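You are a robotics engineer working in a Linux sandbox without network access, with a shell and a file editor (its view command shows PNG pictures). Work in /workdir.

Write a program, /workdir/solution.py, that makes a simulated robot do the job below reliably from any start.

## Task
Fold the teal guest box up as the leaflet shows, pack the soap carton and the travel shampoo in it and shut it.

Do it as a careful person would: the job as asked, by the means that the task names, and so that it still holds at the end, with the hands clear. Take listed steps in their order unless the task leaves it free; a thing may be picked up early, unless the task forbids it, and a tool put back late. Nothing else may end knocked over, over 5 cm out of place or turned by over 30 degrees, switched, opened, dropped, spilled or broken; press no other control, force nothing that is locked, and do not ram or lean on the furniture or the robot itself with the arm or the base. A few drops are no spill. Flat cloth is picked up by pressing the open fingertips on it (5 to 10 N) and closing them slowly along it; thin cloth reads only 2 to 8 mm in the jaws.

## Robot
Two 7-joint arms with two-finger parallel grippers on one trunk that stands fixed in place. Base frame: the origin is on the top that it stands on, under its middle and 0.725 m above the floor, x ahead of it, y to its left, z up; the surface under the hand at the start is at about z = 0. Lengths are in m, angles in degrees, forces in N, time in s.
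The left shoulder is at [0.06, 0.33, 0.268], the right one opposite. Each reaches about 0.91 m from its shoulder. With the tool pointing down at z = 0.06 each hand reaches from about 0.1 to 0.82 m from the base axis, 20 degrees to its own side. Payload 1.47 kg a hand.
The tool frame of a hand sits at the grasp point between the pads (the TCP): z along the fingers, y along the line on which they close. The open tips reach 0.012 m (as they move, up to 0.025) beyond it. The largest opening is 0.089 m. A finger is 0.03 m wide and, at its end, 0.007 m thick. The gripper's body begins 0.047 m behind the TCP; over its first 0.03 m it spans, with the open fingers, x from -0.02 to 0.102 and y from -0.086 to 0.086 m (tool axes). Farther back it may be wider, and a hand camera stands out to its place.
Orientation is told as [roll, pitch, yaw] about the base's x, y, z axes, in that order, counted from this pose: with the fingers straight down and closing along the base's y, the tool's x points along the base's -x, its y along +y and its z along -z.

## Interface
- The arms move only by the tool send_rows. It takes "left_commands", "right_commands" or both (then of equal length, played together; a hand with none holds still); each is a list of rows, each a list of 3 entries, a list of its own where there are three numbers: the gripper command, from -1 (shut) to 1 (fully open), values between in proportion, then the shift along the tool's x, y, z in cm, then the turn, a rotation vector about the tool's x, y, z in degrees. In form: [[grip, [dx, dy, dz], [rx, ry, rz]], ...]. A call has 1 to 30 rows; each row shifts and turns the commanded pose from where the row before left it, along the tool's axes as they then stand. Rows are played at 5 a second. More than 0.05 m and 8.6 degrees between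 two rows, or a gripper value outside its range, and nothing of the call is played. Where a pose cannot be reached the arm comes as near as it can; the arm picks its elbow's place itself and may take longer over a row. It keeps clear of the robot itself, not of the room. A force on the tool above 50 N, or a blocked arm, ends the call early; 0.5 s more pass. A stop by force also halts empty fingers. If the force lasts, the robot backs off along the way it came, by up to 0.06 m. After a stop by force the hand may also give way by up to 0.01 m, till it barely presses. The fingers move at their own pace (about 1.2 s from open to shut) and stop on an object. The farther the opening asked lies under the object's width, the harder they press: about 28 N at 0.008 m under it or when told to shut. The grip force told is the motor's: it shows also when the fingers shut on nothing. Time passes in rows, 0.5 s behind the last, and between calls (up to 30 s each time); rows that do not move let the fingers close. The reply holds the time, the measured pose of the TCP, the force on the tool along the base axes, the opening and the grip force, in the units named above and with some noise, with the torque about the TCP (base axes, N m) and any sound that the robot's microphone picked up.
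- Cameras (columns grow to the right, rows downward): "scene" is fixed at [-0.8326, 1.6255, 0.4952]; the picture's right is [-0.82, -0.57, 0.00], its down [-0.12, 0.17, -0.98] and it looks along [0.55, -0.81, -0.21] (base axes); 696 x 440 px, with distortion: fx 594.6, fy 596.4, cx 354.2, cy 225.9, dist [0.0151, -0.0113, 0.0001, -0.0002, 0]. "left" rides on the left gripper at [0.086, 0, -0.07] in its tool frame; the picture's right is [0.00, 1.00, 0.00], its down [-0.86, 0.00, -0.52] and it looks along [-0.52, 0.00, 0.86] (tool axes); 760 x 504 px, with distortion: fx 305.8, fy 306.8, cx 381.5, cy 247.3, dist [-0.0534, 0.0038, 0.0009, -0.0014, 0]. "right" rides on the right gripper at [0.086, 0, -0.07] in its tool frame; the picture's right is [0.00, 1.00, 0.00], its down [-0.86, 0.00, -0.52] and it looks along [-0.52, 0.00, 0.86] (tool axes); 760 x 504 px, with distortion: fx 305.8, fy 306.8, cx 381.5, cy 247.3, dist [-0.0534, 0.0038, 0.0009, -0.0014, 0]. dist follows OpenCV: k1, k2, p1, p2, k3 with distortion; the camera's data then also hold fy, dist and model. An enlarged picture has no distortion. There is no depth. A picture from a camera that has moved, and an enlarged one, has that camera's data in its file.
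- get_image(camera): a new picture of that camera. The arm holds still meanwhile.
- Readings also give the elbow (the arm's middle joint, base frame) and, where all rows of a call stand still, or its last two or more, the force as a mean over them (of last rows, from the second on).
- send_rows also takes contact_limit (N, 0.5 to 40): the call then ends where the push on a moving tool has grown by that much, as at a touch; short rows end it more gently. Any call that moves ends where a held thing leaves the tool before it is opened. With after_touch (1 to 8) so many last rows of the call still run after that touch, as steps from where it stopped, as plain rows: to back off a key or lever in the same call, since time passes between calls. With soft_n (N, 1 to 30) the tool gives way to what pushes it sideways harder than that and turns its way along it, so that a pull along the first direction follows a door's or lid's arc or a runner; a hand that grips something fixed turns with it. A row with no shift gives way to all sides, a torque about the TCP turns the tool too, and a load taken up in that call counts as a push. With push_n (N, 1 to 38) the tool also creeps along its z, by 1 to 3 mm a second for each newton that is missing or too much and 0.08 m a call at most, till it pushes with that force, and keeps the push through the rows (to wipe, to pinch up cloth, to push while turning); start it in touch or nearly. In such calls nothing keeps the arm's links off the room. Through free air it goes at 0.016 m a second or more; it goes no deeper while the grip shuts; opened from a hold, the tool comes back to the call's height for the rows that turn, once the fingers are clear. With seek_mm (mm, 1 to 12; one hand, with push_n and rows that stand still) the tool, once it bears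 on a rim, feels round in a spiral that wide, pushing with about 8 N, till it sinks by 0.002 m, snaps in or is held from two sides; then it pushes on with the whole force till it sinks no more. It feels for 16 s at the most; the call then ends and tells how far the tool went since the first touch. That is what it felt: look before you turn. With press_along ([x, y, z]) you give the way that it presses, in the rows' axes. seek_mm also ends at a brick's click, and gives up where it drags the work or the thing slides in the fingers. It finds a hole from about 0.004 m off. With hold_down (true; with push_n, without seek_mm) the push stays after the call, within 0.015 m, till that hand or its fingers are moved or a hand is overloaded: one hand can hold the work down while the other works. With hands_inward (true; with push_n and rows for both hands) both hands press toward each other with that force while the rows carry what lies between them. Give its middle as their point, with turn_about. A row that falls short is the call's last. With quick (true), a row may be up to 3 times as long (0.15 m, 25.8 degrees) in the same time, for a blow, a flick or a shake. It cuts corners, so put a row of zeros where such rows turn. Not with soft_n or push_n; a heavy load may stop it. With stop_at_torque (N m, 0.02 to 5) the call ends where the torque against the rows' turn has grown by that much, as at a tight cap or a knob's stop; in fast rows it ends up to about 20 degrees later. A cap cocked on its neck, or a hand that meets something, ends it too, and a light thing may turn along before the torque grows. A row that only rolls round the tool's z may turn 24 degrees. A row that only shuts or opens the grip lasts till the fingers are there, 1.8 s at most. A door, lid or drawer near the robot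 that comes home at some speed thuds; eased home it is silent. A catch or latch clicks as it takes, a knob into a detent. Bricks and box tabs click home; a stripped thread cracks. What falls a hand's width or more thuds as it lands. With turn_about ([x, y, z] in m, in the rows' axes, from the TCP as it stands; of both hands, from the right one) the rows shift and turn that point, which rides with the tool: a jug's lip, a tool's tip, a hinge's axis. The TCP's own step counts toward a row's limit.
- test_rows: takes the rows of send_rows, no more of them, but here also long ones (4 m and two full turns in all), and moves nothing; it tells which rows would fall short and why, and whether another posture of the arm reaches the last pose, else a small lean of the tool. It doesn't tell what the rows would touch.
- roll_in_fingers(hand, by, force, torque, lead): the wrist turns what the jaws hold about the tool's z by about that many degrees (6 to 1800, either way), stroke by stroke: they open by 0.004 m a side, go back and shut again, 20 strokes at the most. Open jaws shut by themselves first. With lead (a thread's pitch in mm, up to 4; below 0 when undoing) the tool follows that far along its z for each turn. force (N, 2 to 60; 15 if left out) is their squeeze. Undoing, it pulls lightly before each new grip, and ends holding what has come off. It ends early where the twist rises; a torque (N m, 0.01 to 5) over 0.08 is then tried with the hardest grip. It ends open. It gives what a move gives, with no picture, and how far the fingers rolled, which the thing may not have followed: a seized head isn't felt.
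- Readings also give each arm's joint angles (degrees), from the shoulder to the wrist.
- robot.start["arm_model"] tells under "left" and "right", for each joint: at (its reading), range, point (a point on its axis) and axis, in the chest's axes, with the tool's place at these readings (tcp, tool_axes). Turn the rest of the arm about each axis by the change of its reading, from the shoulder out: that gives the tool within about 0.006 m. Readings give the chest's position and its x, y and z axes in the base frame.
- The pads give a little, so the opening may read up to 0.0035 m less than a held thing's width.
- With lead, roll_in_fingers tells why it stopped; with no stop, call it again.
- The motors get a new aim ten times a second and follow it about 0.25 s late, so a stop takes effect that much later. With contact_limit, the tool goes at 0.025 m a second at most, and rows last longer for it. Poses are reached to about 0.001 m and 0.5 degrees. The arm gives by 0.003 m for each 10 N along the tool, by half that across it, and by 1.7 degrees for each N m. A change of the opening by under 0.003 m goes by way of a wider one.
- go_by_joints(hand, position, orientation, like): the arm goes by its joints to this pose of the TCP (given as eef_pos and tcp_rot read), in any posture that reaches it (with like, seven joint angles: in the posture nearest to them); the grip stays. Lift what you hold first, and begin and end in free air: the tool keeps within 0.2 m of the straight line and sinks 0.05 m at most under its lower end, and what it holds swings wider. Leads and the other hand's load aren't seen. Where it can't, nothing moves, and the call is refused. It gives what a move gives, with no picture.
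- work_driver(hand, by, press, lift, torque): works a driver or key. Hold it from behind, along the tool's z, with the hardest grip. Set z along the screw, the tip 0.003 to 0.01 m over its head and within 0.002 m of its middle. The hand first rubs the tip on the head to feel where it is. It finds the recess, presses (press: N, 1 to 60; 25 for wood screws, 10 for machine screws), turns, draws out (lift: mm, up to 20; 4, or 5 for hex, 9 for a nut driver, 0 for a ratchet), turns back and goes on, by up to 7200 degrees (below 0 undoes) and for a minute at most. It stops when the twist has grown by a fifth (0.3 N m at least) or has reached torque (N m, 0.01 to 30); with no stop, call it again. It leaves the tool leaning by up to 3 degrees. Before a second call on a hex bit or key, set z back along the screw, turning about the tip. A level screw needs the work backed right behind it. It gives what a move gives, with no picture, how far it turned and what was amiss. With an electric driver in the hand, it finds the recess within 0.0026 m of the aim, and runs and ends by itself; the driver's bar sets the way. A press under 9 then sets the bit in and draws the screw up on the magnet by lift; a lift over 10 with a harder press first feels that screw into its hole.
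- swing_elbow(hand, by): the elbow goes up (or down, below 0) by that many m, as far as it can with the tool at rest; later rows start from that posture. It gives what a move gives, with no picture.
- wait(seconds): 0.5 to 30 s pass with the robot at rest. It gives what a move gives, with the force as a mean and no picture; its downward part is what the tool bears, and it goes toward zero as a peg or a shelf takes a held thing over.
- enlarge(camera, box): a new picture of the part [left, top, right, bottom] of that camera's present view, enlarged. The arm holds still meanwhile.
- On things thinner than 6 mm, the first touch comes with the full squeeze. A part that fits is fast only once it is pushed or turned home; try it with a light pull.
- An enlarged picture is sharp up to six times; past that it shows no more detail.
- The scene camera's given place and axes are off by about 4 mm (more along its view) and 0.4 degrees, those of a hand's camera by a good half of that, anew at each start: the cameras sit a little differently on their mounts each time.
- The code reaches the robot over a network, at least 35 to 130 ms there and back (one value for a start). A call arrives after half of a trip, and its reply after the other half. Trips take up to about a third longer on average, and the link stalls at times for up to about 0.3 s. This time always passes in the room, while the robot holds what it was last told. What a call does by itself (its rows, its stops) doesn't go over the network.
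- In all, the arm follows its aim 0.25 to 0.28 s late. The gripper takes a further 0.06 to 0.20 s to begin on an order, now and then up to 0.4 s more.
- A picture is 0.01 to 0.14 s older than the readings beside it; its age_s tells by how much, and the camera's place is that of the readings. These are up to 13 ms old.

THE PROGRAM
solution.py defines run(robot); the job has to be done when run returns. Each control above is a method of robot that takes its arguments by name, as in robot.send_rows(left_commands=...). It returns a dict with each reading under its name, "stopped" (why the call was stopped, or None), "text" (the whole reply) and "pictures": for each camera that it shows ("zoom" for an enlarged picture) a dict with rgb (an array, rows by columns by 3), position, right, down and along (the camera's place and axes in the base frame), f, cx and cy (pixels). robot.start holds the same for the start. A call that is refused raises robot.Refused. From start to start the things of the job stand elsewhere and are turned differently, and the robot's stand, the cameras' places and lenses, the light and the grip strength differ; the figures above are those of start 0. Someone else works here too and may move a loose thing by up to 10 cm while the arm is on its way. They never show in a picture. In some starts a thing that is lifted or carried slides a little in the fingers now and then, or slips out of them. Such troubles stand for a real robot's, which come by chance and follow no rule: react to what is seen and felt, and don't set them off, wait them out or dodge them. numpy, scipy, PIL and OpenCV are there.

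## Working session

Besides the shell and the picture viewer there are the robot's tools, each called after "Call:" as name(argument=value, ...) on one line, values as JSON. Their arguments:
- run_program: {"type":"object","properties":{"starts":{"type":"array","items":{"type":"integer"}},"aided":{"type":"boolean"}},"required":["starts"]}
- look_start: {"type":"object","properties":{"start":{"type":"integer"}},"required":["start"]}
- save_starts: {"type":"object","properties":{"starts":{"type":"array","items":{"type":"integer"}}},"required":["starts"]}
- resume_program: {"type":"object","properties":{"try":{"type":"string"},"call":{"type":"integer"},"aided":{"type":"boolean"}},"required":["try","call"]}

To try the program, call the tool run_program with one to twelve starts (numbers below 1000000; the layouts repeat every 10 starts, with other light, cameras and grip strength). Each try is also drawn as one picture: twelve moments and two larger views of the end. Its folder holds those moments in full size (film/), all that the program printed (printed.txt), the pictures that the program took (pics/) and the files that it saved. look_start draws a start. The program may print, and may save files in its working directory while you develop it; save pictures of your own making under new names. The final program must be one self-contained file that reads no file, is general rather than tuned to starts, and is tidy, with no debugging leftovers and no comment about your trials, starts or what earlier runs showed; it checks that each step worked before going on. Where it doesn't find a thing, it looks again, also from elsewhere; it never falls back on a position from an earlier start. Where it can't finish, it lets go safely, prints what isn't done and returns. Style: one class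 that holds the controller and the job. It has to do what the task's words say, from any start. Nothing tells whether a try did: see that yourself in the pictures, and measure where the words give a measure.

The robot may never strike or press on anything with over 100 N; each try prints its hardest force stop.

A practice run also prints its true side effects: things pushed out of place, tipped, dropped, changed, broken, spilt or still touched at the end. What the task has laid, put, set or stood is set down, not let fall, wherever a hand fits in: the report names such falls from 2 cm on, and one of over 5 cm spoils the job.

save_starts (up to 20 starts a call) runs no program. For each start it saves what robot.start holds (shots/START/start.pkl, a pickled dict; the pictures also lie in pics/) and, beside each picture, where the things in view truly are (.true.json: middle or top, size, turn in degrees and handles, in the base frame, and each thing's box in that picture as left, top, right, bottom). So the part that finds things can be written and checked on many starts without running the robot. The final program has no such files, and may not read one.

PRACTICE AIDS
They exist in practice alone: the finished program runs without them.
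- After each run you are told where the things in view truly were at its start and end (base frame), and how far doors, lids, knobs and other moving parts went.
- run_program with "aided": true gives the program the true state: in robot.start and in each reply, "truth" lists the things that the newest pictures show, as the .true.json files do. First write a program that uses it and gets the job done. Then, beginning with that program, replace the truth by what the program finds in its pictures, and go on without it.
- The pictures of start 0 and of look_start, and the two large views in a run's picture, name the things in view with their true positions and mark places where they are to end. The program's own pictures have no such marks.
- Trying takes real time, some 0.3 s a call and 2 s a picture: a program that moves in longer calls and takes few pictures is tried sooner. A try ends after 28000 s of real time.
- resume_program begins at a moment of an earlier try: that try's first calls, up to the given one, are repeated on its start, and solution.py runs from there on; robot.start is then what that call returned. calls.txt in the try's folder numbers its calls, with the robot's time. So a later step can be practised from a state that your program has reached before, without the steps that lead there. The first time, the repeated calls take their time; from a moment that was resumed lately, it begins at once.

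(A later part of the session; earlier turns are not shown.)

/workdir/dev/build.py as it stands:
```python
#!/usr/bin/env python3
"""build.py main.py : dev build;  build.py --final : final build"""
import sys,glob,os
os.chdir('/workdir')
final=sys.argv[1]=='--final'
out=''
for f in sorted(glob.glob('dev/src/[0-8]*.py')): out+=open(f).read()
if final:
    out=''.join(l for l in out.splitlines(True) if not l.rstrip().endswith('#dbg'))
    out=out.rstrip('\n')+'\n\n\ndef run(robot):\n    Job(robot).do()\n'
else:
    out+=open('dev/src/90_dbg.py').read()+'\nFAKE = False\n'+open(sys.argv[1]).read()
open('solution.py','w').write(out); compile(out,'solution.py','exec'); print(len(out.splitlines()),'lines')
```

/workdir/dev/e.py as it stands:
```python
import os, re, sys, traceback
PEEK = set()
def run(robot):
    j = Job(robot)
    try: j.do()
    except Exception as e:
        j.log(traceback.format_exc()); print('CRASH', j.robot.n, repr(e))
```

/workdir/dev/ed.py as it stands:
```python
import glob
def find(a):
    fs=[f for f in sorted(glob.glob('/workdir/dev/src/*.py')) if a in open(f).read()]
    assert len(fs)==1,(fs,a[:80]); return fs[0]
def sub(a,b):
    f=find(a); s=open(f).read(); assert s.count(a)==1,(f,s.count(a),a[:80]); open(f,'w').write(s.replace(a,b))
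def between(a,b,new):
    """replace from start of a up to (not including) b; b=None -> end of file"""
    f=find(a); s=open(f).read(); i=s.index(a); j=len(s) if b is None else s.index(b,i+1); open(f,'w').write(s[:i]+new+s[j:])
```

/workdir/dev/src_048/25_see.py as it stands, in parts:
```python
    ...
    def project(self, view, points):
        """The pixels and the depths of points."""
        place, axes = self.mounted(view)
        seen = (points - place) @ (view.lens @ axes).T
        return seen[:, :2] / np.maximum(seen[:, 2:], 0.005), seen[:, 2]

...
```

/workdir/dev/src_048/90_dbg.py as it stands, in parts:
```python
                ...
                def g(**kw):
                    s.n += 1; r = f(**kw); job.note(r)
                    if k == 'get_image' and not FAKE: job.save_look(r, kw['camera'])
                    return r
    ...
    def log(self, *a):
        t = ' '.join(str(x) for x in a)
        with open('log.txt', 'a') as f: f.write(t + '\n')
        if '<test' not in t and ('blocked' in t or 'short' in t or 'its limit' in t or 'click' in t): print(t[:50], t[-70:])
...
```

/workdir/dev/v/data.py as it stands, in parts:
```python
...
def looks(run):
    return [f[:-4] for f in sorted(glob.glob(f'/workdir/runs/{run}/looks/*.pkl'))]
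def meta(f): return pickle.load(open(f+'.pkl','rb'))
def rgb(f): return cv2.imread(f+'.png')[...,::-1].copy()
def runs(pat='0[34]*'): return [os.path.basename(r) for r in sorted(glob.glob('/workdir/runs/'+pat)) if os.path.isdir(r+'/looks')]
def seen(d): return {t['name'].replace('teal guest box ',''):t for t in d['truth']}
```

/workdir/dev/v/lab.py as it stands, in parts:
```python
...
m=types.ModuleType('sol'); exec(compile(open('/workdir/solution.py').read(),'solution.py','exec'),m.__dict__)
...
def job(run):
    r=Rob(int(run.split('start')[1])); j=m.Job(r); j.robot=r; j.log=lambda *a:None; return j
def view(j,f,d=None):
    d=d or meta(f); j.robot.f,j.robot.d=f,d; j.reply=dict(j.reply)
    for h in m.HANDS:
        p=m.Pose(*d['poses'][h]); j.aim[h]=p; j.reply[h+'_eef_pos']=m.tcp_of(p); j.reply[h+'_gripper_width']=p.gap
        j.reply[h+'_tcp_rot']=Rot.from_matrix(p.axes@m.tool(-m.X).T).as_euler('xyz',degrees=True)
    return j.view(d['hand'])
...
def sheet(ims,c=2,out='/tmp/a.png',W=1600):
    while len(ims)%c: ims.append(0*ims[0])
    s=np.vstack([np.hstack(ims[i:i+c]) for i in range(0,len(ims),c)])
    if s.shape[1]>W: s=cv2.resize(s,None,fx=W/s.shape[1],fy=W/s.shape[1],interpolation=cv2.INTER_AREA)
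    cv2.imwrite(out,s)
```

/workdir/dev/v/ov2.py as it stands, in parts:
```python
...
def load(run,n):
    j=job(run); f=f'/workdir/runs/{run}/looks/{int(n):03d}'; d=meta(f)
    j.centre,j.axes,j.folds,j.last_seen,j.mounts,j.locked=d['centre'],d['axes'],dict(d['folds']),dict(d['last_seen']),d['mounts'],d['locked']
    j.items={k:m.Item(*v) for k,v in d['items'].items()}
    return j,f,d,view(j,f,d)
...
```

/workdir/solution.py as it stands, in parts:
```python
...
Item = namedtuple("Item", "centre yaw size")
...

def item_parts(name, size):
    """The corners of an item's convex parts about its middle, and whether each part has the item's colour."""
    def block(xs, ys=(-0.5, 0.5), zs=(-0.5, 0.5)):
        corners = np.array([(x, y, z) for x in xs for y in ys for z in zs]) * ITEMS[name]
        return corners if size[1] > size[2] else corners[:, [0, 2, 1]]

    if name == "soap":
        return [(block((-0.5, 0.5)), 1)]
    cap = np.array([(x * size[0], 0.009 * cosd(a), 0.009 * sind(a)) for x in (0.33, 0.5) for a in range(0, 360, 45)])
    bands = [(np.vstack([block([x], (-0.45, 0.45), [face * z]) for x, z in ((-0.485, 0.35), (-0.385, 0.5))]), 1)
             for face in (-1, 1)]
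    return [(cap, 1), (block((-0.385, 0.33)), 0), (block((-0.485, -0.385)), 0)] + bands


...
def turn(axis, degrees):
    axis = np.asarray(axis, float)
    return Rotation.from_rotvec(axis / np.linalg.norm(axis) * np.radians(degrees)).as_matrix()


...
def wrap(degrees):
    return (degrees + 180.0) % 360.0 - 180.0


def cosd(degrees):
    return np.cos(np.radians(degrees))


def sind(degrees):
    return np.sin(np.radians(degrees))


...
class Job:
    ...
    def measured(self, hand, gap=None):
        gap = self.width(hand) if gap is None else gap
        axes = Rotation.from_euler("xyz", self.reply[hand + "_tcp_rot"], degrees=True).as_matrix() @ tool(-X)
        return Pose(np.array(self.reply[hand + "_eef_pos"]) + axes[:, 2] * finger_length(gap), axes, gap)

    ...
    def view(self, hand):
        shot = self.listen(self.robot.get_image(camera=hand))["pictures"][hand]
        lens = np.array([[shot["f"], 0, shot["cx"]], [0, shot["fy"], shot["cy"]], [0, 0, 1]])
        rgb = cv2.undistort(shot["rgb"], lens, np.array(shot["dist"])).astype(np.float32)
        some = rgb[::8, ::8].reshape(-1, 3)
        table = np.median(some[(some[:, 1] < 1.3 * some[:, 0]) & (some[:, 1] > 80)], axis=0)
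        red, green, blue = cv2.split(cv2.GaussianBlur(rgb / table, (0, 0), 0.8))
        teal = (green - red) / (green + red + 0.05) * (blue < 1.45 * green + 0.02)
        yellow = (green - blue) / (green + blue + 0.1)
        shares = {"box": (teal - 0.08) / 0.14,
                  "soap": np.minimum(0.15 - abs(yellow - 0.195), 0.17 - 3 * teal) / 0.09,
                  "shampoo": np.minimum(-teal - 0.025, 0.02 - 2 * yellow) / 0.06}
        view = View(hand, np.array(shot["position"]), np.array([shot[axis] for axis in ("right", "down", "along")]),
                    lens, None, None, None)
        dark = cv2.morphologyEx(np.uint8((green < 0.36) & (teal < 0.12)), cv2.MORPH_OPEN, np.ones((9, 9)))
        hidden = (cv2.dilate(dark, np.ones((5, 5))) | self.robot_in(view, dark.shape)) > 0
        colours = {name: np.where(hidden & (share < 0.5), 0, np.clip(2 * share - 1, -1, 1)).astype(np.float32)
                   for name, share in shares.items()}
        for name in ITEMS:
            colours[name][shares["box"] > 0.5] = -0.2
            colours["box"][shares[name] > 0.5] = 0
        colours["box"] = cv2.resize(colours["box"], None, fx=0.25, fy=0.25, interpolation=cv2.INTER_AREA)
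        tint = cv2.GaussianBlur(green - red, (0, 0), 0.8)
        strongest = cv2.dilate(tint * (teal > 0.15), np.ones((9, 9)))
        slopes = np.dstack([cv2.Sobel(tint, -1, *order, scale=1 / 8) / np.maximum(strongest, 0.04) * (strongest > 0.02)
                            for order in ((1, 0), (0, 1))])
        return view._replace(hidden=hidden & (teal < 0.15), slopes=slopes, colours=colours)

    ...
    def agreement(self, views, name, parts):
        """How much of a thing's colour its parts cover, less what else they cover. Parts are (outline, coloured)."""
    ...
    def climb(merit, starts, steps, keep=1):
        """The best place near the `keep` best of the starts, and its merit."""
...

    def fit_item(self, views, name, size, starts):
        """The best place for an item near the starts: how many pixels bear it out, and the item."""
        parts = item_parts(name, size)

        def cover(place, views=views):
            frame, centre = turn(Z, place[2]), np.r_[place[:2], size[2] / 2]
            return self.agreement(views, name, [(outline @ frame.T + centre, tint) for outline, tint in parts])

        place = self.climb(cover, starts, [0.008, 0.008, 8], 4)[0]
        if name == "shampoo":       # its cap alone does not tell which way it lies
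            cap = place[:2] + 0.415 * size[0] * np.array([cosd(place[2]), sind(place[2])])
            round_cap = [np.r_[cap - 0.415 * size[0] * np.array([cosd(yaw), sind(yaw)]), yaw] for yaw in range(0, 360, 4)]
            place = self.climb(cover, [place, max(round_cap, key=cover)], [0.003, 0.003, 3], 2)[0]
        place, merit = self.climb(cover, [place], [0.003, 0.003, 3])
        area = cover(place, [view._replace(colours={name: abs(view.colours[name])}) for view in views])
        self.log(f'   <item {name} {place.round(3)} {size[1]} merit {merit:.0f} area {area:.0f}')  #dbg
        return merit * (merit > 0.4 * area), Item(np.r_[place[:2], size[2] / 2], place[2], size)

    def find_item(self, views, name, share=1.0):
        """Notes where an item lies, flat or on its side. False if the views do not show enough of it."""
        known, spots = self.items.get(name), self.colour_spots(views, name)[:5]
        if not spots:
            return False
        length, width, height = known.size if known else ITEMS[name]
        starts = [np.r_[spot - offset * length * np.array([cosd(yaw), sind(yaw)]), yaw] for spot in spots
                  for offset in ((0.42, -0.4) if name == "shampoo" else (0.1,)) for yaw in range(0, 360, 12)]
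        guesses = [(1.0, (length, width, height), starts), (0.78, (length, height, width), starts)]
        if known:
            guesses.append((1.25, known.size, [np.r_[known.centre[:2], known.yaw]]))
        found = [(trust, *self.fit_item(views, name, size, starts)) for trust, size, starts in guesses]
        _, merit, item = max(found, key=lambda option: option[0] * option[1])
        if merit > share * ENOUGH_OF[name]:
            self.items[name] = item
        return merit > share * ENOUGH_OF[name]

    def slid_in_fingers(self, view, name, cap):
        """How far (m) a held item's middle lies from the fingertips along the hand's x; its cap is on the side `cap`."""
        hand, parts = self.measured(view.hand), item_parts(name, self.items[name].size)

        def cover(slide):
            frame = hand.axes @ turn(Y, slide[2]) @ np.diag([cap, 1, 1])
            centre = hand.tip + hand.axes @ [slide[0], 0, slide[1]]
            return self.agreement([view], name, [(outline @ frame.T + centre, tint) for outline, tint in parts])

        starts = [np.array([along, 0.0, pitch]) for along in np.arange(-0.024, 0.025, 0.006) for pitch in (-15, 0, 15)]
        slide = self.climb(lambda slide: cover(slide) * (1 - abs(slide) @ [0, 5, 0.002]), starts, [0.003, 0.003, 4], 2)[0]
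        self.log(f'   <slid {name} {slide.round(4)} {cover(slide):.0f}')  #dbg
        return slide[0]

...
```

View /tmp/a.png

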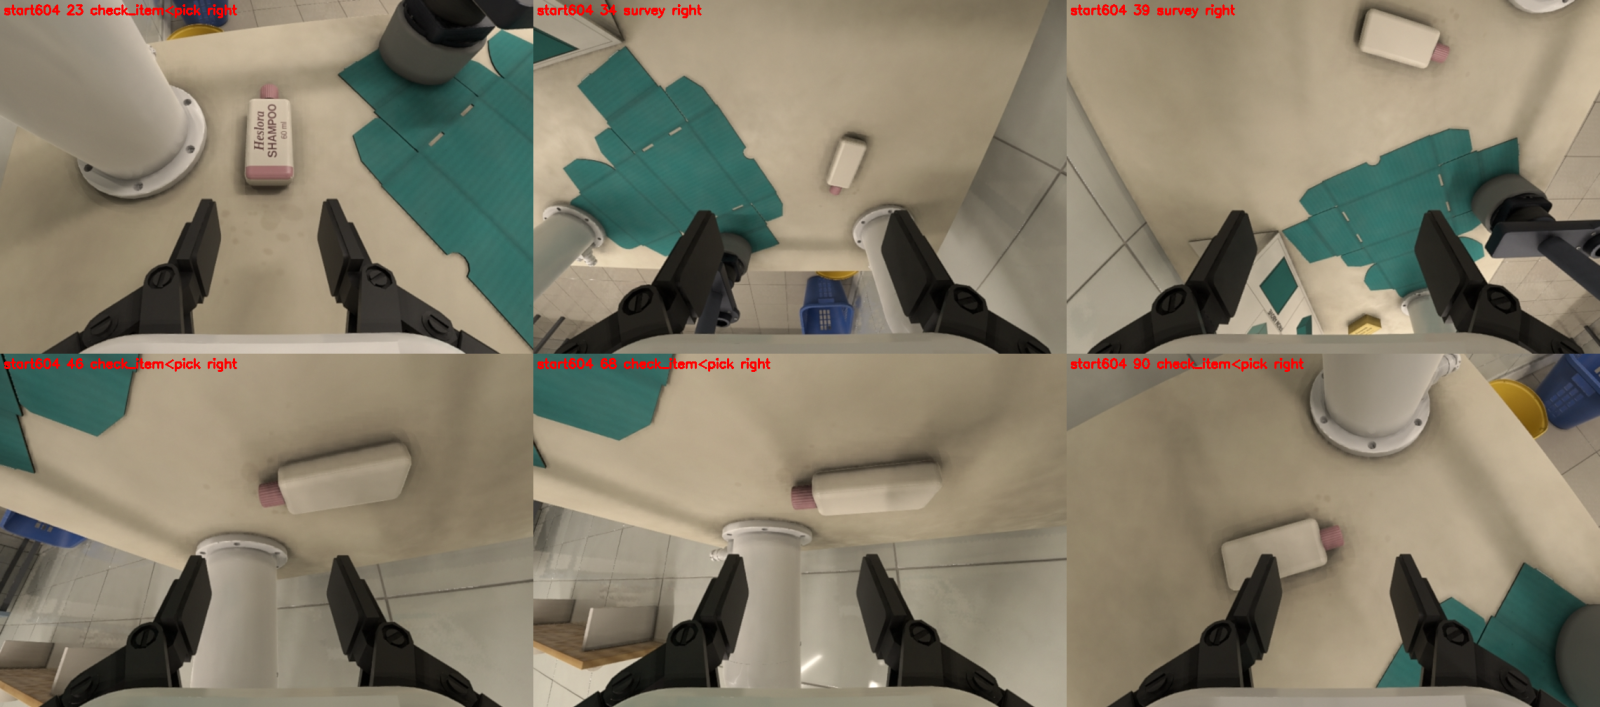

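```bash
cd /workdir/dev/v; cat data.py; echo ------; cat it10.py; echo ------; cat surv.py | head -60; cd /workdir; sed -n 1,75p dev/src/00_head.py; ls runs | cut -c1-3 | uniq -c | tail -12
```

```text
import pickle,glob,cv2,numpy as np,os
def looks(run):
    return [f[:-4] for f in sorted(glob.glob(f'/workdir/runs/{run}/looks/*.pkl'))]
def meta(f): return pickle.load(open(f+'.pkl','rb'))
def rgb(f): return cv2.imread(f+'.png')[...,::-1].copy()
def runs(pat='0[34]*'): return [os.path.basename(r) for r in sorted(glob.glob('/workdir/runs/'+pat)) if os.path.isdir(r+'/looks')]
def seen(d): return {t['name'].replace('teal guest box ',''):t for t in d['truth']}
------
import sys; sys.path[:0]=['/workdir/dev/v']
from lab import *
for r in runs(sys.argv[1]):
    j=job(r); j.log=lambda *a:None; V=[]; o=[]
    for f in looks(r):
        d=meta(f)
        if d['tag']!='survey': break
        V.append(view(j,f,d)); K=d['known']
    for k,n in (('soap','soap carton'),('shampoo','travel shampoo')):
        for c in range(3,len(V)+1):
            if c<len(V) and c<4: continue
            j.items={}
            if j.find_item(V[:c],k): break
        it=j.items.get(k); T=K.get(n)
        o.append((k,c,round(1000*np.linalg.norm((it.centre-T['centre'])[:2])),round(m.wrap((it.yaw-T['yaw'])*(1+(k=='soap')))),it.size[1]) if it and T else None)
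    for f in looks(r):
        d=meta(f); T=seen(d).get('travel shampoo'); p=m.Pose(*d['poses'][d['hand']]) if d['hand']!='scene' else None
        if d['tag']=='put_in_box' and T and np.linalg.norm(T['centre']-p.tip)<0.02:
            j.mounts=d['mounts']; v=view(j,f,d); j.items['shampoo']=m.Item(None,0,m.ITEMS['shampoo']); cap=np.sign(p.axes[:,0]@m.turn(m.Z,T['yaw'])[:,0])
            o.append(('slid',int(cap),round(1000*(j.slid_in_fingers(v,'shampoo',cap)-p.axes[:,0]@(T['centre']-p.tip)),1)))
    print(r[4:],*o,flush=True)
------
import sys; sys.path[:0]=['/workdir/dev/v']
from lab import *
from multiprocessing import Pool
def one(r):
    j=job(r); F=[f for f in looks(r) if meta(f)['tag']=='survey']
    if not F: return
    V=[view(j,f) for f in F]
    j.search_box(V,[np.array([x,y,a]) for x in (0.1,0.2) for y in np.arange(-.3,.31,.075) for a in range(-180,180,20)],6)
    q=j.fit_box(V,np.r_[.02,.02,10,np.full(17,1e-3)],1.0); T=truth(meta(F[-1]))[0]; e=j.place()-T; e[2]=m.wrap(e[2])
    res=[]
    return r,q,e,j.mounts,res,len(V)
if __name__=='__main__':
    seen_=set(); R=[]
    for r in runs()[::-1]:
        if r.split('_')[1] not in seen_: seen_.add(r.split('_')[1]); R.append(r)
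    out=[o for o in Pool(2).map(one,R) if o]
    for r,q,e,mo,_,n in out: print(f'{r:12s} {n} {q[0]:.2f} {q[1]:4d}',e*[1000,1000,1],mo['left']*1000,mo['right']*1000)
    E=np.array([o[2] for o in out])*[1000,1000,1]; print('mean',E.mean(0),'sd',E.std(0))
    pickle.dump({o[0].split('_')[1]:o[3] for o in out},open('/tmp/mounts.pkl','wb'))
"""Folds the teal guest box from its flat blank, packs soap and shampoo, and shuts it.

World lengths are in metres. Places on the box are in millimetres in the box's own frame:
u to its right, v towards the lid, z up, from the middle of its floor.
"""
import re
from collections import namedtuple
from contextlib import suppress
from itertools import product

import cv2
import numpy as np
from scipy.optimize import minimize
from scipy.spatial.transform import Rotation

HANDS = ("left", "right")
SIDE = {"left": 1, "right": -1}
OTHER = {"left": "right", "right": "left"}
X, Y, Z = np.eye(3)
OPEN = 0.089
FINGER = 0.03               # a finger's width
ROW_TIME = 0.2
FRONT_LIMIT = 0.37          # the blank stays behind this x: the leaflet or the table's edge is there
CARRY_LIMIT = 0.3           # what a hand carries stays behind this x, so that it is over the table
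DRAG_FOLLOWS = 0.68         # the share of a dragging stroke that the blank follows
PRELOAD = 0.0025
FLAT_WORK, FRONT_WORK, BOX_WORK = 0.19, 0.26, 0.29      # x of the box's middle at three stages of the job
# Card springs back: how far each kind of flap is creased, where it should rest then, and the least that will do.
Crease = namedtuple("Crease", "angle rest least")
CREASES = {"front": Crease(170, 83, 76), "front ear": Crease(168, 88, 68), "back ear": Crease(161, 85, 72),
           "inner": Crease(97, 39, 28), "wing": Crease(179, 94, 84), "tuck": Crease(103, 54, 40)}
SPRING = 0.6                # the share of any further creasing that stays
SIDE_WALL = ("outer", "rim", "inner", "front ear", "back ear")      # what a finished side wall is made of
SPRUNG = {"outer": 54, "rim": 46, "inner": 64}      # how a rolled side wall rests if its tabs have not caught
HELD = 10                   # the lid leans this far from upright while its wings are creased
CLOSING = (0.27, 0.11, 86)  # to be shut, the box stands at this x and y and is turned this far, its front to one hand
AJAR = 58                   # the lid leans this far from upright while its tuck flap is bent in
ITEMS = {"soap": (0.082, 0.052, 0.024), "shampoo": (0.103, 0.042, 0.022)}
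ENOUGH_OF = {"soap": 2000, "shampoo": 260}      # pixels of its colour that place an item well
GOOD_FIT = 0.67             # the share of the box's outline that a view must bear out
ELBOW_ROOM = 0.425          # the elbows stay this near the middle: a wall may stand beside an arm
MOST_SWING = 44             # the arm does not keep its elbow swung farther than this
# Grasps by how far the hand leans: how far from an item's middle it takes hold, and by how much it opens wider.
LEANS = {0: (0.0, 0.026), 15: (0.0, 0.026), 30: (0.02, 0.026), 42: (0.02, 0.022), 52: (0.026, 0.016), 62: (0.028, 0.016)}
MOUNT_DOUBT = (0.0025, 0.0025, 0.004, 0.005, 0.005, 0.005)   # how far (m, radians) a hand's camera may sit askew
# Where the fingertips go to look round: x, distance from the middle, z, and how far the camera is turned outward.
# The last figure is the share of an item's pixels that will do by then.
VIEWPOINTS = ((0.3, 0.16, 0.24, 0, 1), (0.29, 0.14, 0.21, 90, 1), (0.29, 0.48, 0.26, 0, 1), (0.3, 0.3, 0.3, -35, 1),
              (0.25, 0.6, 0.22, 10, 1), (0.37, 0.15, 0.33, 25, 0.35))
POLE = (np.array([0.0, 0.0, 0.1]), np.array([-0.1, 0.0, 0.7]))

# A hand's state: the point midway between the fingertips, the tool's axes, and the opening.
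Pose = namedtuple("Pose", "tip axes gap")
# A hand camera's view: its place, axes and lens, and maps of what is hidden, of teal's edges and of each colour.
View = namedtuple("View", "hand place axes lens hidden slopes colours")
# Soap or shampoo as it lies: its middle, the heading of its length, and its length, width and height.
Item = namedtuple("Item", "centre yaw size")
# A hold on an item: the hand's pose as it took it, over which end its camera is, and how far it leans.
Grip = namedtuple("Grip", "name hand grasp camera lean")

# A panel of the flat blank: what it hangs on, a point of that crease, the way out from it, its outline.
Panel = namedtuple("Panel", "parent crease out outline")
Edges = namedtuple("Edges", "outline panel point out cut")
CARD = 1.9
HALF_U, HALF_V, WALL, EAR = 90.6, 58.3, 58.3, 54.5


def draw_blank():
    def both_sides(half):
        return half + [(-u, v) for u, v in half[::-1]]

    notch = [(11 * np.cos(a), -116.6 + 11 * np.sin(a)) for a in (1.3, 0.8, 0.4, 0.0)]
    corner = [(56.2 + 22 * np.cos(a), 262 + 22 * np.sin(a)) for a in np.linspace(0, np.pi / 2, 5)]
    blank = {
        "floor": Panel(None, (0, 0), (0, 1), both_sides([(90.75, -58.5), (90.75, 58.5)])),
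     12 036
     12 037
     12 038
     11 039
     11 040
     12 041
     12 043
     12 044
     12 046
      1 047
     12 048
     12 049
```

```bash
cd /workdir; sed -n 196,233p dev/src/00_head.py; cat dev/src/90_dbg.py | head -70; grep -n "View(\|_replace(colours\|Item(" dev/src/*.py
```

```text
    """How far the fingertips reach beyond the TCP; they swing forward as they shut."""
    return np.sqrt(0.0546 ** 2 - (gap / 2 - 0.0089) ** 2) - 0.0293


def tcp_of(pose):
    return pose.tip - pose.axes[:, 2] * finger_length(pose.gap)


def lifted(pose, height):
    return pose._replace(tip=pose.tip + Z * height)


def drawn_back(pose, distance):
    return pose._replace(tip=pose.tip - pose.axes[:, 2] * distance)


def hand_outline(pose):
    """The points of a hand that stand out farthest: fingertips, knuckles, camera, plug and wrist."""
    tips, knuckles = pose.gap / 2 + 0.01, 0.052 + 0.38 * pose.gap
    points = [(0.015, tips, 0.012), (-0.015, tips, 0.012), (0.02, knuckles, -0.05), (-0.02, knuckles, -0.05),
              (0.11, 0.025, -0.08), (-0.058, 0.022, -0.1), (0.04, 0.04, -0.2), (-0.04, 0.04, -0.2)]
    return tcp_of(pose) + np.array([(x, side * y, z) for side in (1, 0, -1) for x, y, z in points]) @ pose.axes.T


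def stand_off(normal):
    """How far (mm) the axis of shut fingers is from a card that they touch; `normal` is in the tool's x, y."""
    x, y = np.abs(normal)
    return CARD / 2 + max(15 * x + 4 * y, 6 * x + 12.5 * y)


def kind(name):
    return name if isinstance(name, str) else name[0]


def springs_back_to(name, degrees):
    return CREASES[kind(name)].rest + SPRING * (degrees - CREASES[kind(name)].angle)


    # ---- dev only
    def dbg_init(self):
        import time, pickle
        np.set_printoptions(precision=4, suppress=True, linewidth=200)
        self.t0 = time.time(); self.shots = []; self.truth = {}; self.verbose = True
        self.scene = self.robot.start.get('pictures', {}).get('scene'); self.press = ''; self.fresh = set()
        job = self
        class Count:
            def __init__(s, r): s.r = r; s.start = r.start; s.Refused = r.Refused; s.n = 0
            def __getattr__(s, k):
                f = getattr(s.r, k)
                def g(**kw):
                    s.n += 1; r = f(**kw); job.note(r)
                    if k == 'get_image' and not FAKE: job.save_look(r, kw['camera'])
                    return r
                return g
        self.robot = Count(self.robot); self.note(self.robot.start)
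    def note(self, r):
        for t in r.get('truth', []): self.truth[t['name'].replace('teal guest box ', '')] = t
        if 'clock' not in r: return
        for l in r.get('text', '').split('\n'):
            if l.startswith('hardest press') and l != self.press: self.press = l; print('!!!!', l)
    def dbg_row(self, paths, options):
        import time, sys
        f = sys._getframe(1); names = []
        while f and len(names) < 3:
            if f.f_code.co_name not in ('play', 'move', '<lambda>', 'run'): names.append(f.f_code.co_name)
            f = f.f_back
            if f and f.f_code.co_name == 'run': break
        for h in paths:
            m = self.measured(h, self.aim[h].gap); e = 1000 * (m.tip - self.aim[h].tip)
            ea = np.degrees(np.linalg.norm(Rotation.from_matrix(m.axes.T @ self.aim[h].axes).as_rotvec()))
            loc = '' if self.centre is None else np.round(1000 * self.axes.T @ (m.tip - self.centre), 1)
            c = self.crowding(h, self.joints(h))
            o = OTHER[h]; fo = self.force(o); fo = f" O={fo.round().astype(int)}" if len(paths) == 1 and np.linalg.norm(fo) > 2.5 else ''
            self.log(f"[{self.robot.n} {self.reply['clock']:.0f}s] {'<'.join(names)} {h[0]} p={m.tip.round(3)} b={loc} e={e.round(1)}/{ea:.0f} F={self.reply[h+'_ft_force']} w={1000*self.width(h):.1f}" + fo
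                  + (f" CROWD{c.argmax()}={c.max():.3f}" if c.max() > 0.004 and c.argmax() < 9 else '') + f" j={self.joints(h).round().astype(int)}" , (self.reply['stopped'] or '').replace('the force on the tool changed by as much as was asked', 'touch').split(';')[0].split('(the read')[0][11:90],
                  *[l for l in self.reply['text'].split('\n') if any(w in l for w in ('sound', 'short', 'heard', 'click'))])
    def log(self, *a):
        t = ' '.join(str(x) for x in a)
        with open('log.txt', 'a') as f: f.write(t + '\n')
        if '<test' not in t and ('blocked' in t or 'short' in t or 'its limit' in t or 'click' in t): print(t[:50], t[-70:])
    def true_state(self):
        K = self.truth; t = K['teal guest box']
        names = {'front wall': 'front', 'back wall': 'back', 'lid': 'lid', 'tuck flap': 'tuck'}
        for w, s in (('left', -1), ('right', 1)):
            for a, b in (('front ear',) * 2, ('back ear',) * 2, ('outer wall', 'outer'), ('wall top', 'rim'), ('inner wall', 'inner'), ('lid wing', 'wing')): names[w + ' ' + a] = (b, s)
        return t, {k: K[n]['now'] for n, k in names.items() if n in self.fresh and n in K}
    def dbg_state(self, tag):
        nm = lambda k: k[:2].upper() if isinstance(k, str) else ''.join(w[0] for w in k[0].split()) + '+-'[k[1] < 0]
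        if self.centre is None: return self.log(f'   ({self.robot.n}) {tag} no box')
        if 'teal guest box' not in self.truth:
            return self.log(f'   ({self.robot.n}) {tag} at {self.place().round(3)}', ' '.join(f'{nm(k)}={v:.0f}' for k, v in self.folds.items() if abs(v) > 3), self.lost or '')
        t, F = self.true_state(); e = 1000 * self.axes.T @ (self.centre - t['centre'])
        its = [f"{k}:{(1000 * (v.centre - self.truth[n]['centre']))[:2].round().astype(int)}" for k, n in (('soap', 'soap carton'), ('shampoo', 'travel shampoo')) for v in [self.items.get(k)] if v and n in self.fresh and n in self.truth and tag == 'survey']
        self.log(f"   ({self.robot.n}) {tag} err {e[0]:.1f} {e[1]:.1f} {wrap(self.place()[2] - t['yaw']):.1f}", ' '.join(f'{nm(k)}{self.folds[k] - v:+.0f}' for k, v in F.items() if abs(self.folds[k] - v) > 4.5), *its, self.lost or '')
    def dbg_look(self, found, n, in_view):
        self.dbg_state(f"{'ok' if found >= max(18, GOOD_FIT * n) else 'REJ'} {found}/{n}({in_view})")
    def peek(self, tag, cam):
        if PEEK and tag in PEEK: self.listen(self.robot.get_image(camera=cam))
    def save_look(self, r, cam):
        import pickle, os, sys
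        f = sys._getframe(2); tag = f.f_locals['tag'] if f.f_code.co_name == 'peek' else ''
        while not tag or tag.endswith('<'):
            f = f.f_back; n = f.f_code.co_name
            if n in ('confirm', '<listcomp>'): continue
            tag += n + '<' * (n in ('check_box', 'check_item', 'overview'))
        c = dict(r['pictures'][cam]); rgb = c.pop('rgb'); self.fresh = {t['name'].replace('teal guest box ', '') for t in r.get('truth', [])}
        os.makedirs('looks', exist_ok=True)
        cv2.imwrite(f'looks/{self.robot.n:03d}.png', rgb[..., ::-1], [cv2.IMWRITE_PNG_COMPRESSION, 1])
dev/src/25_see.py:15:        view = View(hand, np.array(shot["position"]), np.array([shot[axis] for axis in ("right", "down", "along")]),
dev/src/25_see.py:318:        area = cover(place, [view._replace(colours={name: abs(view.colours[name])}) for view in views])
dev/src/25_see.py:320:        return merit * (merit > 0.4 * area), Item(np.r_[place[:2], size[2] / 2], place[2], size)
```

```bash
cd /workdir/dev/v; cat lab.py; cat > cases.py <<'EOF'
"""collect find_item cases for the shampoo with truth: (run, tag, files, truth)"""
import sys; sys.path[:0]=['/workdir/dev/v']
from data import *
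from multiprocessing import Pool
def one(r):
    out=[]; grp=[]
    L=looks(r)
    for i,f in enumerate(L):
        d=meta(f)
        if d.get('truth') is None: return []
        if d['hand']=='scene': continue
        T=d['known'].get('travel shampoo'); fresh='travel shampoo' in seen(d)
        if d['tag']=='survey':
            n=int(f[-3:])
            if grp and (n-grp[-1][0]>9 or len(grp)>=4 and abs(d['cam']['position'][1])<0.2 and abs(grp[-1][3])<0.2): grp=[]
            grp.append((n,f,fresh,d['cam']['position'][1]))
            if len(grp)>=4: out.append((r,'survey',[g[1] for g in grp],T if any(g[2] for g in grp) else None))
        else:
            grp=[]
            if fresh and d['tag'] in('check_item<pick','release') :
                p=d['poses'][d['hand']][0]
                if np.linalg.norm((p-T['centre'])[:2])<0.11: out.append((r,d['tag'][:5],[f],T))
    return out
if __name__=='__main__':
    R=runs('04[34689]*')
    C=sum(Pool(2).map(one,R),[])
    pickle.dump(C,open('/tmp/cases.pkl','wb'))
    from collections import Counter
    print(Counter((c[1],len(c[2]),c[3] and round(c[3].get('tilt',0)/10)*10) for c in C))
    print([ (c[0],c[1],c[2][-1][-3:],c[3]['tilt']) for c in C if c[3] and c[3].get('tilt',0)>20])
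EOF
python3 cases.py
```

```text
import sys,types,time; sys.path[:0]=['/workdir/dev/v','/workdir/dev']
from data import *
from scipy.spatial.transform import Rotation as Rot
cv2.setNumThreads(1)
np.set_printoptions(precision=1,suppress=True,linewidth=220)
m=types.ModuleType('sol'); exec(compile(open('/workdir/solution.py').read(),'solution.py','exec'),m.__dict__)
NAMES={'front wall':'front','back wall':'back','lid':'lid','tuck flap':'tuck'}
for w,s in(('left',-1),('right',1)):
    for a,b in(('front ear',)*2,('back ear',)*2,('outer wall','outer'),('wall top','rim'),('inner wall','inner'),('lid wing','wing')): NAMES[w+' '+a]=(b,s)
def short(k): return k[0].upper()+k[1] if isinstance(k,str) else ''.join(w[0] for w in k[0].split())+'+-'[k[1]<0]
class Rob:
    Refused=Exception
    def __init__(s,start): s.start=pickle.load(open(f'/workdir/shots/{start%10}/start.pkl','rb'))
    def get_image(s,camera): return {'text':'','pictures':{camera:dict(s.d['cam'],rgb=rgb(s.f))}}
def job(run):
    r=Rob(int(run.split('start')[1])); j=m.Job(r); j.robot=r; j.log=lambda *a:None; return j
def view(j,f,d=None):
    d=d or meta(f); j.robot.f,j.robot.d=f,d; j.reply=dict(j.reply)
    for h in m.HANDS:
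        p=m.Pose(*d['poses'][h]); j.aim[h]=p; j.reply[h+'_eef_pos']=m.tcp_of(p); j.reply[h+'_gripper_width']=p.gap
        j.reply[h+'_tcp_rot']=Rot.from_matrix(p.axes@m.tool(-m.X).T).as_euler('xyz',degrees=True)
    return j.view(d['hand'])
def truth(d):
    K=d['known']; t=K['teal guest box']; folds=dict.fromkeys(m.BLANK,0.0); folds.update({k:K[n]['now'] for n,k in NAMES.items() if n in K})
    yaw=t['yaw']; S=seen(d)
    return np.r_[t['centre'][:2],yaw],folds,{k for n,k in NAMES.items() if n in S}
def set_truth(j,d):
    p,j.folds,_=truth(d); j.set_frame(p,p[2])
def overlay(j,f,v,zoom=2,reach=6):
    d=meta(f); c=d['cam']; im=cv2.undistort(rgb(f),v.lens,np.array(c['dist']))[...,::-1].copy()
    im[v.hidden]=(im[v.hidden]*0.7+[60,0,40]).astype(np.uint8)
    im=cv2.resize(im,None,fx=zoom,fy=zoom,interpolation=cv2.INTER_CUBIC); got={}
    def tr(fr,ev,arg):
        if fr.f_code.co_name=='match_edges':
            def loc(fr,ev,arg):
                if ev=='return': got.update(fr.f_locals)
                return loc
            return loc
    sys.settrace(tr); off=j.match_edges(v,reach)[0]; sys.settrace(None)
    for p,a,o,s in zip(got['pixels'],got['across'],off,got['outermost']):
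        q=tuple(np.int32(((p+.5)*zoom-.5)*16))
        cv2.circle(im,q,24,(0,0,255) if np.isnan(o) else (0,255,255) if s else (255,0,255),-1,cv2.LINE_AA,4)
        if not np.isnan(o): cv2.line(im,q,tuple(np.int32(((p+a*o*4+.5)*zoom-.5)*16)),(255,255,255),1,cv2.LINE_AA,4)
    cv2.putText(im,f.split('/')[-3]+' '+f[-3:]+' '+d['tag'],(5,22),0,0.7,(0,0,255),2)
    return im
def sheet(ims,c=2,out='/tmp/a.png',W=1600):
    while len(ims)%c: ims.append(0*ims[0])
    s=np.vstack([np.hstack(ims[i:i+c]) for i in range(0,len(ims),c)])
    if s.shape[1]>W: s=cv2.resize(s,None,fx=W/s.shape[1],fy=W/s.shape[1],interpolation=cv2.INTER_AREA)
    cv2.imwrite(out,s)
Counter({('survey', 4, 0): 158, ('check', 1, 0): 104, ('relea', 1, 0): 87, ('survey', 5, 0): 20, ('survey', 4, 180): 7, ('check', 1, 180): 6, ('survey', 6, 0): 4, ('survey', 7, 0): 3, ('survey', 4, 90): 2, ('survey', 5, 90): 2, ('check', 1, 90): 2, ('relea', 1, 90): 1})
[('049_start603', 'survey', '382', 90), ('049_start603', 'survey', '384', 90), ('049_start603', 'check', '388', 90), ('049_start603', 'survey', '400', 90), ('049_start603', 'survey', '402', 90), ('049_start603', 'check', '406', 90), ('049_start603', 'relea', '420', 90), ('049_start604', 'survey', '039', 180), ('049_start604', 'check', '046', 180), ('049_start604', 'survey', '059', 180), ('049_start604', 'check', '068', 180), ('049_start604', 'survey', '081', 180), ('049_start604', 'check', '090', 180), ('049_start604', 'survey', '104', 180), ('049_start604', 'check', '113', 180), ('049_start604', 'survey', '128', 180), ('049_start604', 'check', '137', 180), ('049_start604', 'survey', '150', 180), ('049_start604', 'check', '159', 180), ('049_start604', 'survey', '173', 180)]
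```

```bash
cd /workdir/dev/v; cat > dog.py <<'EOF'
import sys; sys.path[:0]=['/workdir/dev/v']
from lab import *
ims=[]
for r,n in [('049_start604',34),('049_start604',39),('049_start604',46),('049_start604',90),('049_start603',384),('049_start603',388),('049_start603',420),('049_start604',23)]+[(c[0],int(c[2][0][-3:])) for c in pickle.load(open('/tmp/cases.pkl','rb')) if c[1]=='check'][::11][:8]:
    f=f'/workdir/runs/{r}/looks/{n:03d}'; d=meta(f); j=job(r); v=view(j,f,d); j.mounts=d['mounts']
    im=cv2.undistort(rgb(f),v.lens,np.array(d['cam']['dist'])).astype(np.float32)
    T=d['known']['travel shampoo']; p,dep=j.project(v,np.array([T['centre']])); R=int(305*0.085/dep[0])
    L=np.log(im[...,0]+im[...,2]+20)
    a=cv2.GaussianBlur(L,(0,0),1); dg=np.clip((a-cv2.GaussianBlur(L,(0,0),5))/0.06,-1,1)
    r_,g_,b_=cv2.split(cv2.GaussianBlur(im,(0,0),1.5)); ye=(g_-b_)/(g_+b_+10); ye=np.clip((ye-np.median(ye))/0.04,-1,1)
    def crop(x): return cv2.resize(cv2.getRectSubPix(x,(2*R,2*R),tuple(map(float,p[0]))),(200,200))
    ims.append(np.vstack([crop(np.uint8(im[...,::-1]))]+[cv2.cvtColor(crop(np.uint8(127+127*x)),cv2.COLOR_GRAY2BGR) for x in (dg,ye)]))
sheet(ims,8)
EOF
python3 dog.py
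```

```text
(no output)
```

View /tmp/a.png

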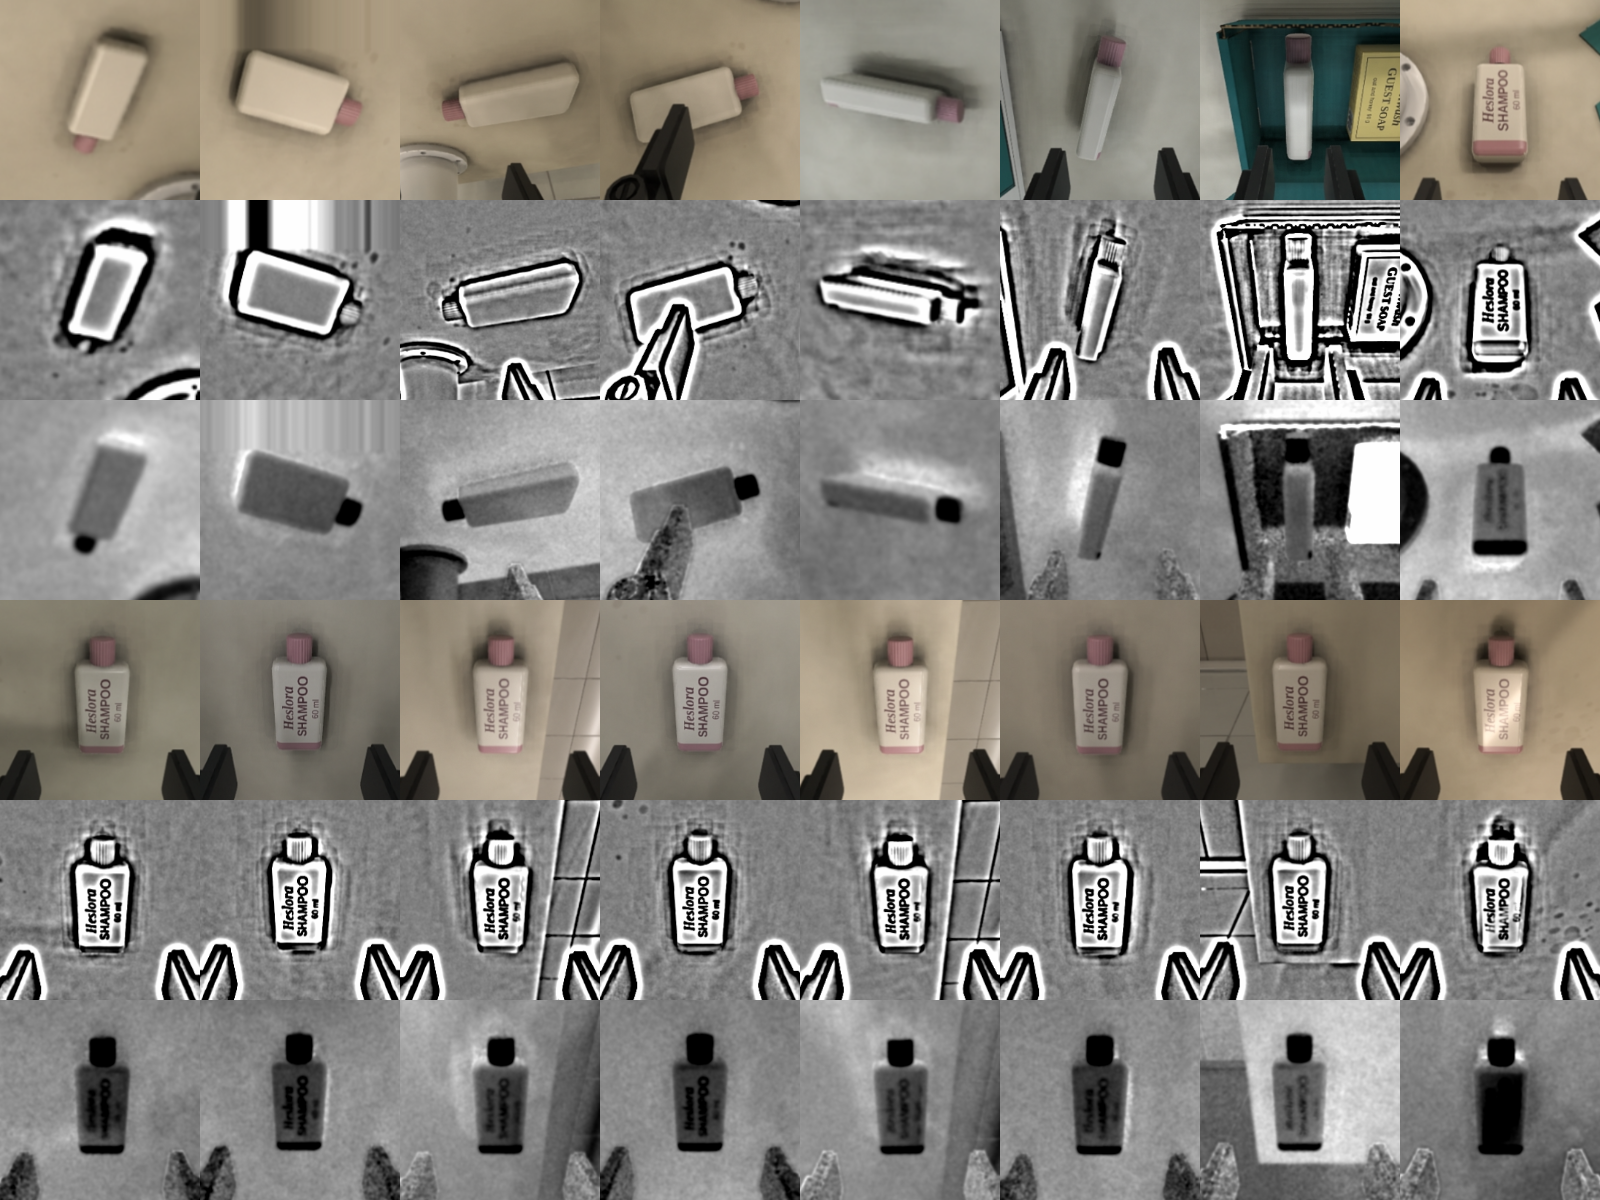

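```bash
cd /workdir; cp -r dev/src dev/src_049; cp solution.py /tmp/sol_049.py; cd dev; python3 - <<'EOF'
from ed import *
sub('''def item_parts(name, size):
    """The corners of an item's convex parts about its middle, and whether each part has the item's colour."""
''','''@lru_cache(maxsize=None)
def item_parts(name, size, label):
    """The corners of an item's convex parts about its middle, and whether each part has the item's colour.

    The shampoo has a band of its cap's colour on one face only, on the side `label`.
    """
''')
sub('''    bands = [(np.vstack([block([x], (-0.45, 0.45), [face * z]) for x, z in ((-0.485, 0.35), (-0.385, 0.5))]), 1)
             for face in (-1, 1)]
    return [(cap, 1), (block((-0.385, 0.33)), 0), (block((-0.485, -0.385)), 0)] + bands
''','''    band = np.vstack([block([x], (-0.45, 0.45), [label * z]) for x, z in ((-0.485, 0.35), (-0.385, 0.5))])
    return [(cap, 1), (block((-0.385, 0.33)), 0), (block((-0.485, -0.385)), 0), (band, 1)]
''')
sub('''from contextlib import suppress
''','''from contextlib import suppress
from functools import lru_cache
''')
sub('''        tint = cv2.GaussianBlur(green - red, (0, 0), 0.8)
''','''        here, around = (cv2.GaussianBlur(np.log(rgb[..., 0] + rgb[..., 2] + 20), (0, 0), blur) for blur in (1, 5))
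        colours["pale"] = np.clip((here - around) / 0.06, -1, 1) * ~hidden
        tint = cv2.GaussianBlur(green - red, (0, 0), 0.8)
''')
between('''    def fit_item(self, views, name, size, starts):''','''    def find_item(self''','''    def item_colour(self, views, name, size, frame, centre):
        """How many pixels bear an item out by their colour, whichever way its label faces."""
        return max(self.agreement(views, name, [(part @ frame.T + centre, tint) for part, tint in item_parts(name, size, label)])
                   for label in (1, -1)[:1 + (name == "shampoo")])

    def item_cover(self, views, name, size, frame, centre):
        """How well the views bear an item out. The shampoo's body only shows by being paler than what is round it."""
        cover = self.item_colour(views, name, size, frame, centre)
        if name == "shampoo":
            top = np.array([(x, y, 0.5) for x in (-0.485, 0.33) for y in (-0.5, 0.5)]) * size
            cover += PALE * self.agreement(views, "pale", [(top @ frame.T + centre, 1)])
        return cover

    def fit_item(self, views, name, size, starts):
        """The best place for an item near the starts: how well it fits, its pixels of the right colour, and the item."""
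        def lying(place):
            return name, size, turn(Z, place[2]), np.r_[place[:2], size[2] / 2]

        def cover(place):
            return self.item_cover(views, *lying(place))

        place = self.climb(cover, starts, [0.008, 0.008, 8], 4)[0]
        if name == "shampoo":       # its cap alone does not tell which way it lies
            cap = place[:2] + 0.415 * size[0] * np.array([cosd(place[2]), sind(place[2])])
            round_cap = [np.r_[cap - 0.415 * size[0] * np.array([cosd(yaw), sind(yaw)]), yaw] for yaw in range(0, 360, 4)]
            place = self.climb(cover, [place, max(round_cap, key=cover)], [0.003, 0.003, 3], 2)[0]
        place, merit = self.climb(cover, [place], [0.003, 0.003, 3])
        coloured = self.item_colour(views, *lying(place))
        area = self.item_colour([view._replace(colours={name: abs(view.colours[name])}) for view in views], *lying(place))
        self.log(f'   <item {name} {place.round(3)} {size[1]} merit {merit:.0f} coloured {coloured:.0f} area {area:.0f}')  #dbg
        return merit, coloured, Item(np.r_[place[:2], size[2] / 2], place[2], size)

''')
sub('''        _, merit, item = max(found, key=lambda option: option[0] * option[1])
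''','''        _, _, merit, item = max(found, key=lambda option: option[0] * option[1])
''')
sub('''GOOD_FIT = 0.67''','''PALE = 1.0
GOOD_FIT = 0.67''')
between('''        hand, parts = self.measured(view.hand), item_parts''','''        starts = [np.array([along''','''        hand = self.measured(view.hand)

        def cover(slide):
            frame = hand.axes @ turn(Y, slide[2]) @ np.diag([cap, 1, -1])
            return self.item_cover([view], name, self.items[name].size, frame, hand.tip + hand.axes @ [slide[0], 0, slide[1]])

''')
EOF
cd ..; python3 dev/build.py dev/e.py; cat > dev/v/ev.py <<'EOF'
import sys,os; sys.path[:0]=['/workdir/dev/v']
import lab
from lab import *
from multiprocessing import Pool
if os.environ.get('SOL'): exec(compile(open(os.environ['SOL']).read(),'s.py','exec'),m.__dict__)
if os.environ.get('PALE'): m.PALE=float(os.environ['PALE'])
def one(c):
    r,tag,F,T=c; j=job(r); L=[]; j.log=lambda *a:L.append(' '.join(map(str,a)))
    D=[meta(f) for f in F]; j.mounts=D[-1]['mounts']
    if D[-1]['centre'] is None: j.mounts=meta(next(f for f in looks(r) if meta(f)['centre'] is not None))['mounts']
    V=[view(j,f,d) for f,d in zip(F,D)]; j.items={k:m.Item(*v) for k,v in D[-1]['items'].items()}
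    t=time.time(); ok=j.find_item(V,'shampoo'); t=time.time()-t
    it=j.items.get('shampoo') if ok else None; T=T or D[-1]['known'].get('travel shampoo')
    e=(1000*np.linalg.norm((it.centre-T['centre'])[:2]),m.wrap(it.yaw-T['yaw']),(it.size[1]<0.03)!=(45<T.get('tilt',0)<135)) if it and T else None
    return r,tag,F[-1][-3:],len(F),c[3] is not None,T and T.get('tilt'),ok,e,t,L
if __name__=='__main__':
    C=pickle.load(open('/tmp/cases.pkl','rb'))
    if len(sys.argv)>2: C=[c for c in C if eval(sys.argv[2])]
    O=Pool(2).map(one,C,4); pickle.dump(O,open(sys.argv[1],'wb'))
    for tag in ('survey','check','relea'):
        o=[x for x in O if x[1]==tag]; E=np.array([x[7] for x in o if x[7]],float)
        if not len(E): continue
        print(tag,len(o),'found',sum(x[6] for x in o),'pos med/90/max',np.percentile(E[:,0],[50,90,100]),'yaw',np.percentile(abs(E[:,1]),[50,90,100]),'side wrong',E[:,2].sum(),'time',np.mean([x[8] for x in o]).round(2))
    for x in O:
        if x[6] and (not x[7] or x[7][0]>6 or abs(x[7][1])>6 or x[7][2]) or (not x[6] and x[1]!='survey'): print(*x[:7],x[7] and np.array(x[7]))
EOF
cd dev/v; time SOL=/tmp/sol_049.py python3 ev.py /tmp/o_old.pkl
```

```text
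2052 lines
survey 196 found 148 pos med/90/max [ 1.6  3.2 70. ] yaw [  0.7   1.4 107.1] side wrong 0.0 time 0.55
check 112 found 111 pos med/90/max [ 1.5  2.7 80.4] yaw [  0.3   1.7 118.7] side wrong 0.0 time 0.23
relea 88 found 88 pos med/90/max [1.5 2.5 3.4] yaw [0.2 0.7 1.3] side wrong 0.0 time 0.23
048_start508 check 376 1 True 0 False None
049_start603 survey 384 5 True 90 True [ 9.9 14.   0. ]
049_start603 check 388 1 True 90 True [ 5.7 -6.8  0. ]
049_start604 survey 039 4 True 180 True [  70.  -107.1    0. ]
049_start604 check 046 1 True 180 True [  69.2 -101.5    0. ]
049_start604 survey 059 4 True 180 True [  68.7 -102.7    0. ]
049_start604 check 068 1 True 180 True [ 67.3 -99.    0. ]
049_start604 survey 081 4 True 180 True [  69.  -105.9    0. ]
049_start604 check 090 1 True 180 True [  71.4 -118.7    0. ]
049_start604 survey 104 4 True 180 True [  68.1 -103.     0. ]
049_start604 check 113 1 True 180 True [ 73.6 -97.8   0. ]
049_start604 survey 128 4 True 180 True [  68.4 -101.5    0. ]
049_start604 check 137 1 True 180 True [  69.1 -111.5    0. ]
049_start604 survey 150 4 True 180 True [  68.  -102.9    0. ]
049_start604 check 159 1 True 180 True [ 80.4 -60.9   0. ]
049_start604 survey 173 4 True 180 True [  67.7 -102.     0. ]
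real	1m34.699s
user	3m0.079s
sys	0m4.039s
```

```bash
cd /workdir/dev/v; time python3 ev.py /tmp/o_new.pkl
```

```text
survey 196 found 141 pos med/90/max [2.6 4.3 6.5] yaw [1.  2.1 3.1] side wrong 0.0 time 1.24
check 112 found 108 pos med/90/max [ 1.6  2.7 87.5] yaw [ 0.4  1.1 15.2] side wrong 0.0 time 0.49
relea 88 found 88 pos med/90/max [ 1.6  2.4 90.9] yaw [  0.3   0.7 176.6] side wrong 0.0 time 0.48
044_start304 check 090 1 True 0 False None
044_start307 survey 318 4 True 0 True [ 6.5 -1.7  0. ]
046_start404 check 231 1 True 0 False None
048_start505 check 019 1 True 0 True [ 87.5 -15.2   0. ]
048_start505 relea 030 1 True 0 True [ 90.9 176.6   0. ]
048_start508 check 376 1 True 0 False None
049_start604 check 046 1 True 180 True [ 7.8 11.8  0. ]
049_start604 check 113 1 True 180 True [6.1 3.2 0. ]
049_start604 check 159 1 True 180 False None
049_start615 check 017 1 True 0 True [ 86.8 -15.1   0. ]
real	3m6.440s
user	6m5.277s
sys	0m2.556s
```

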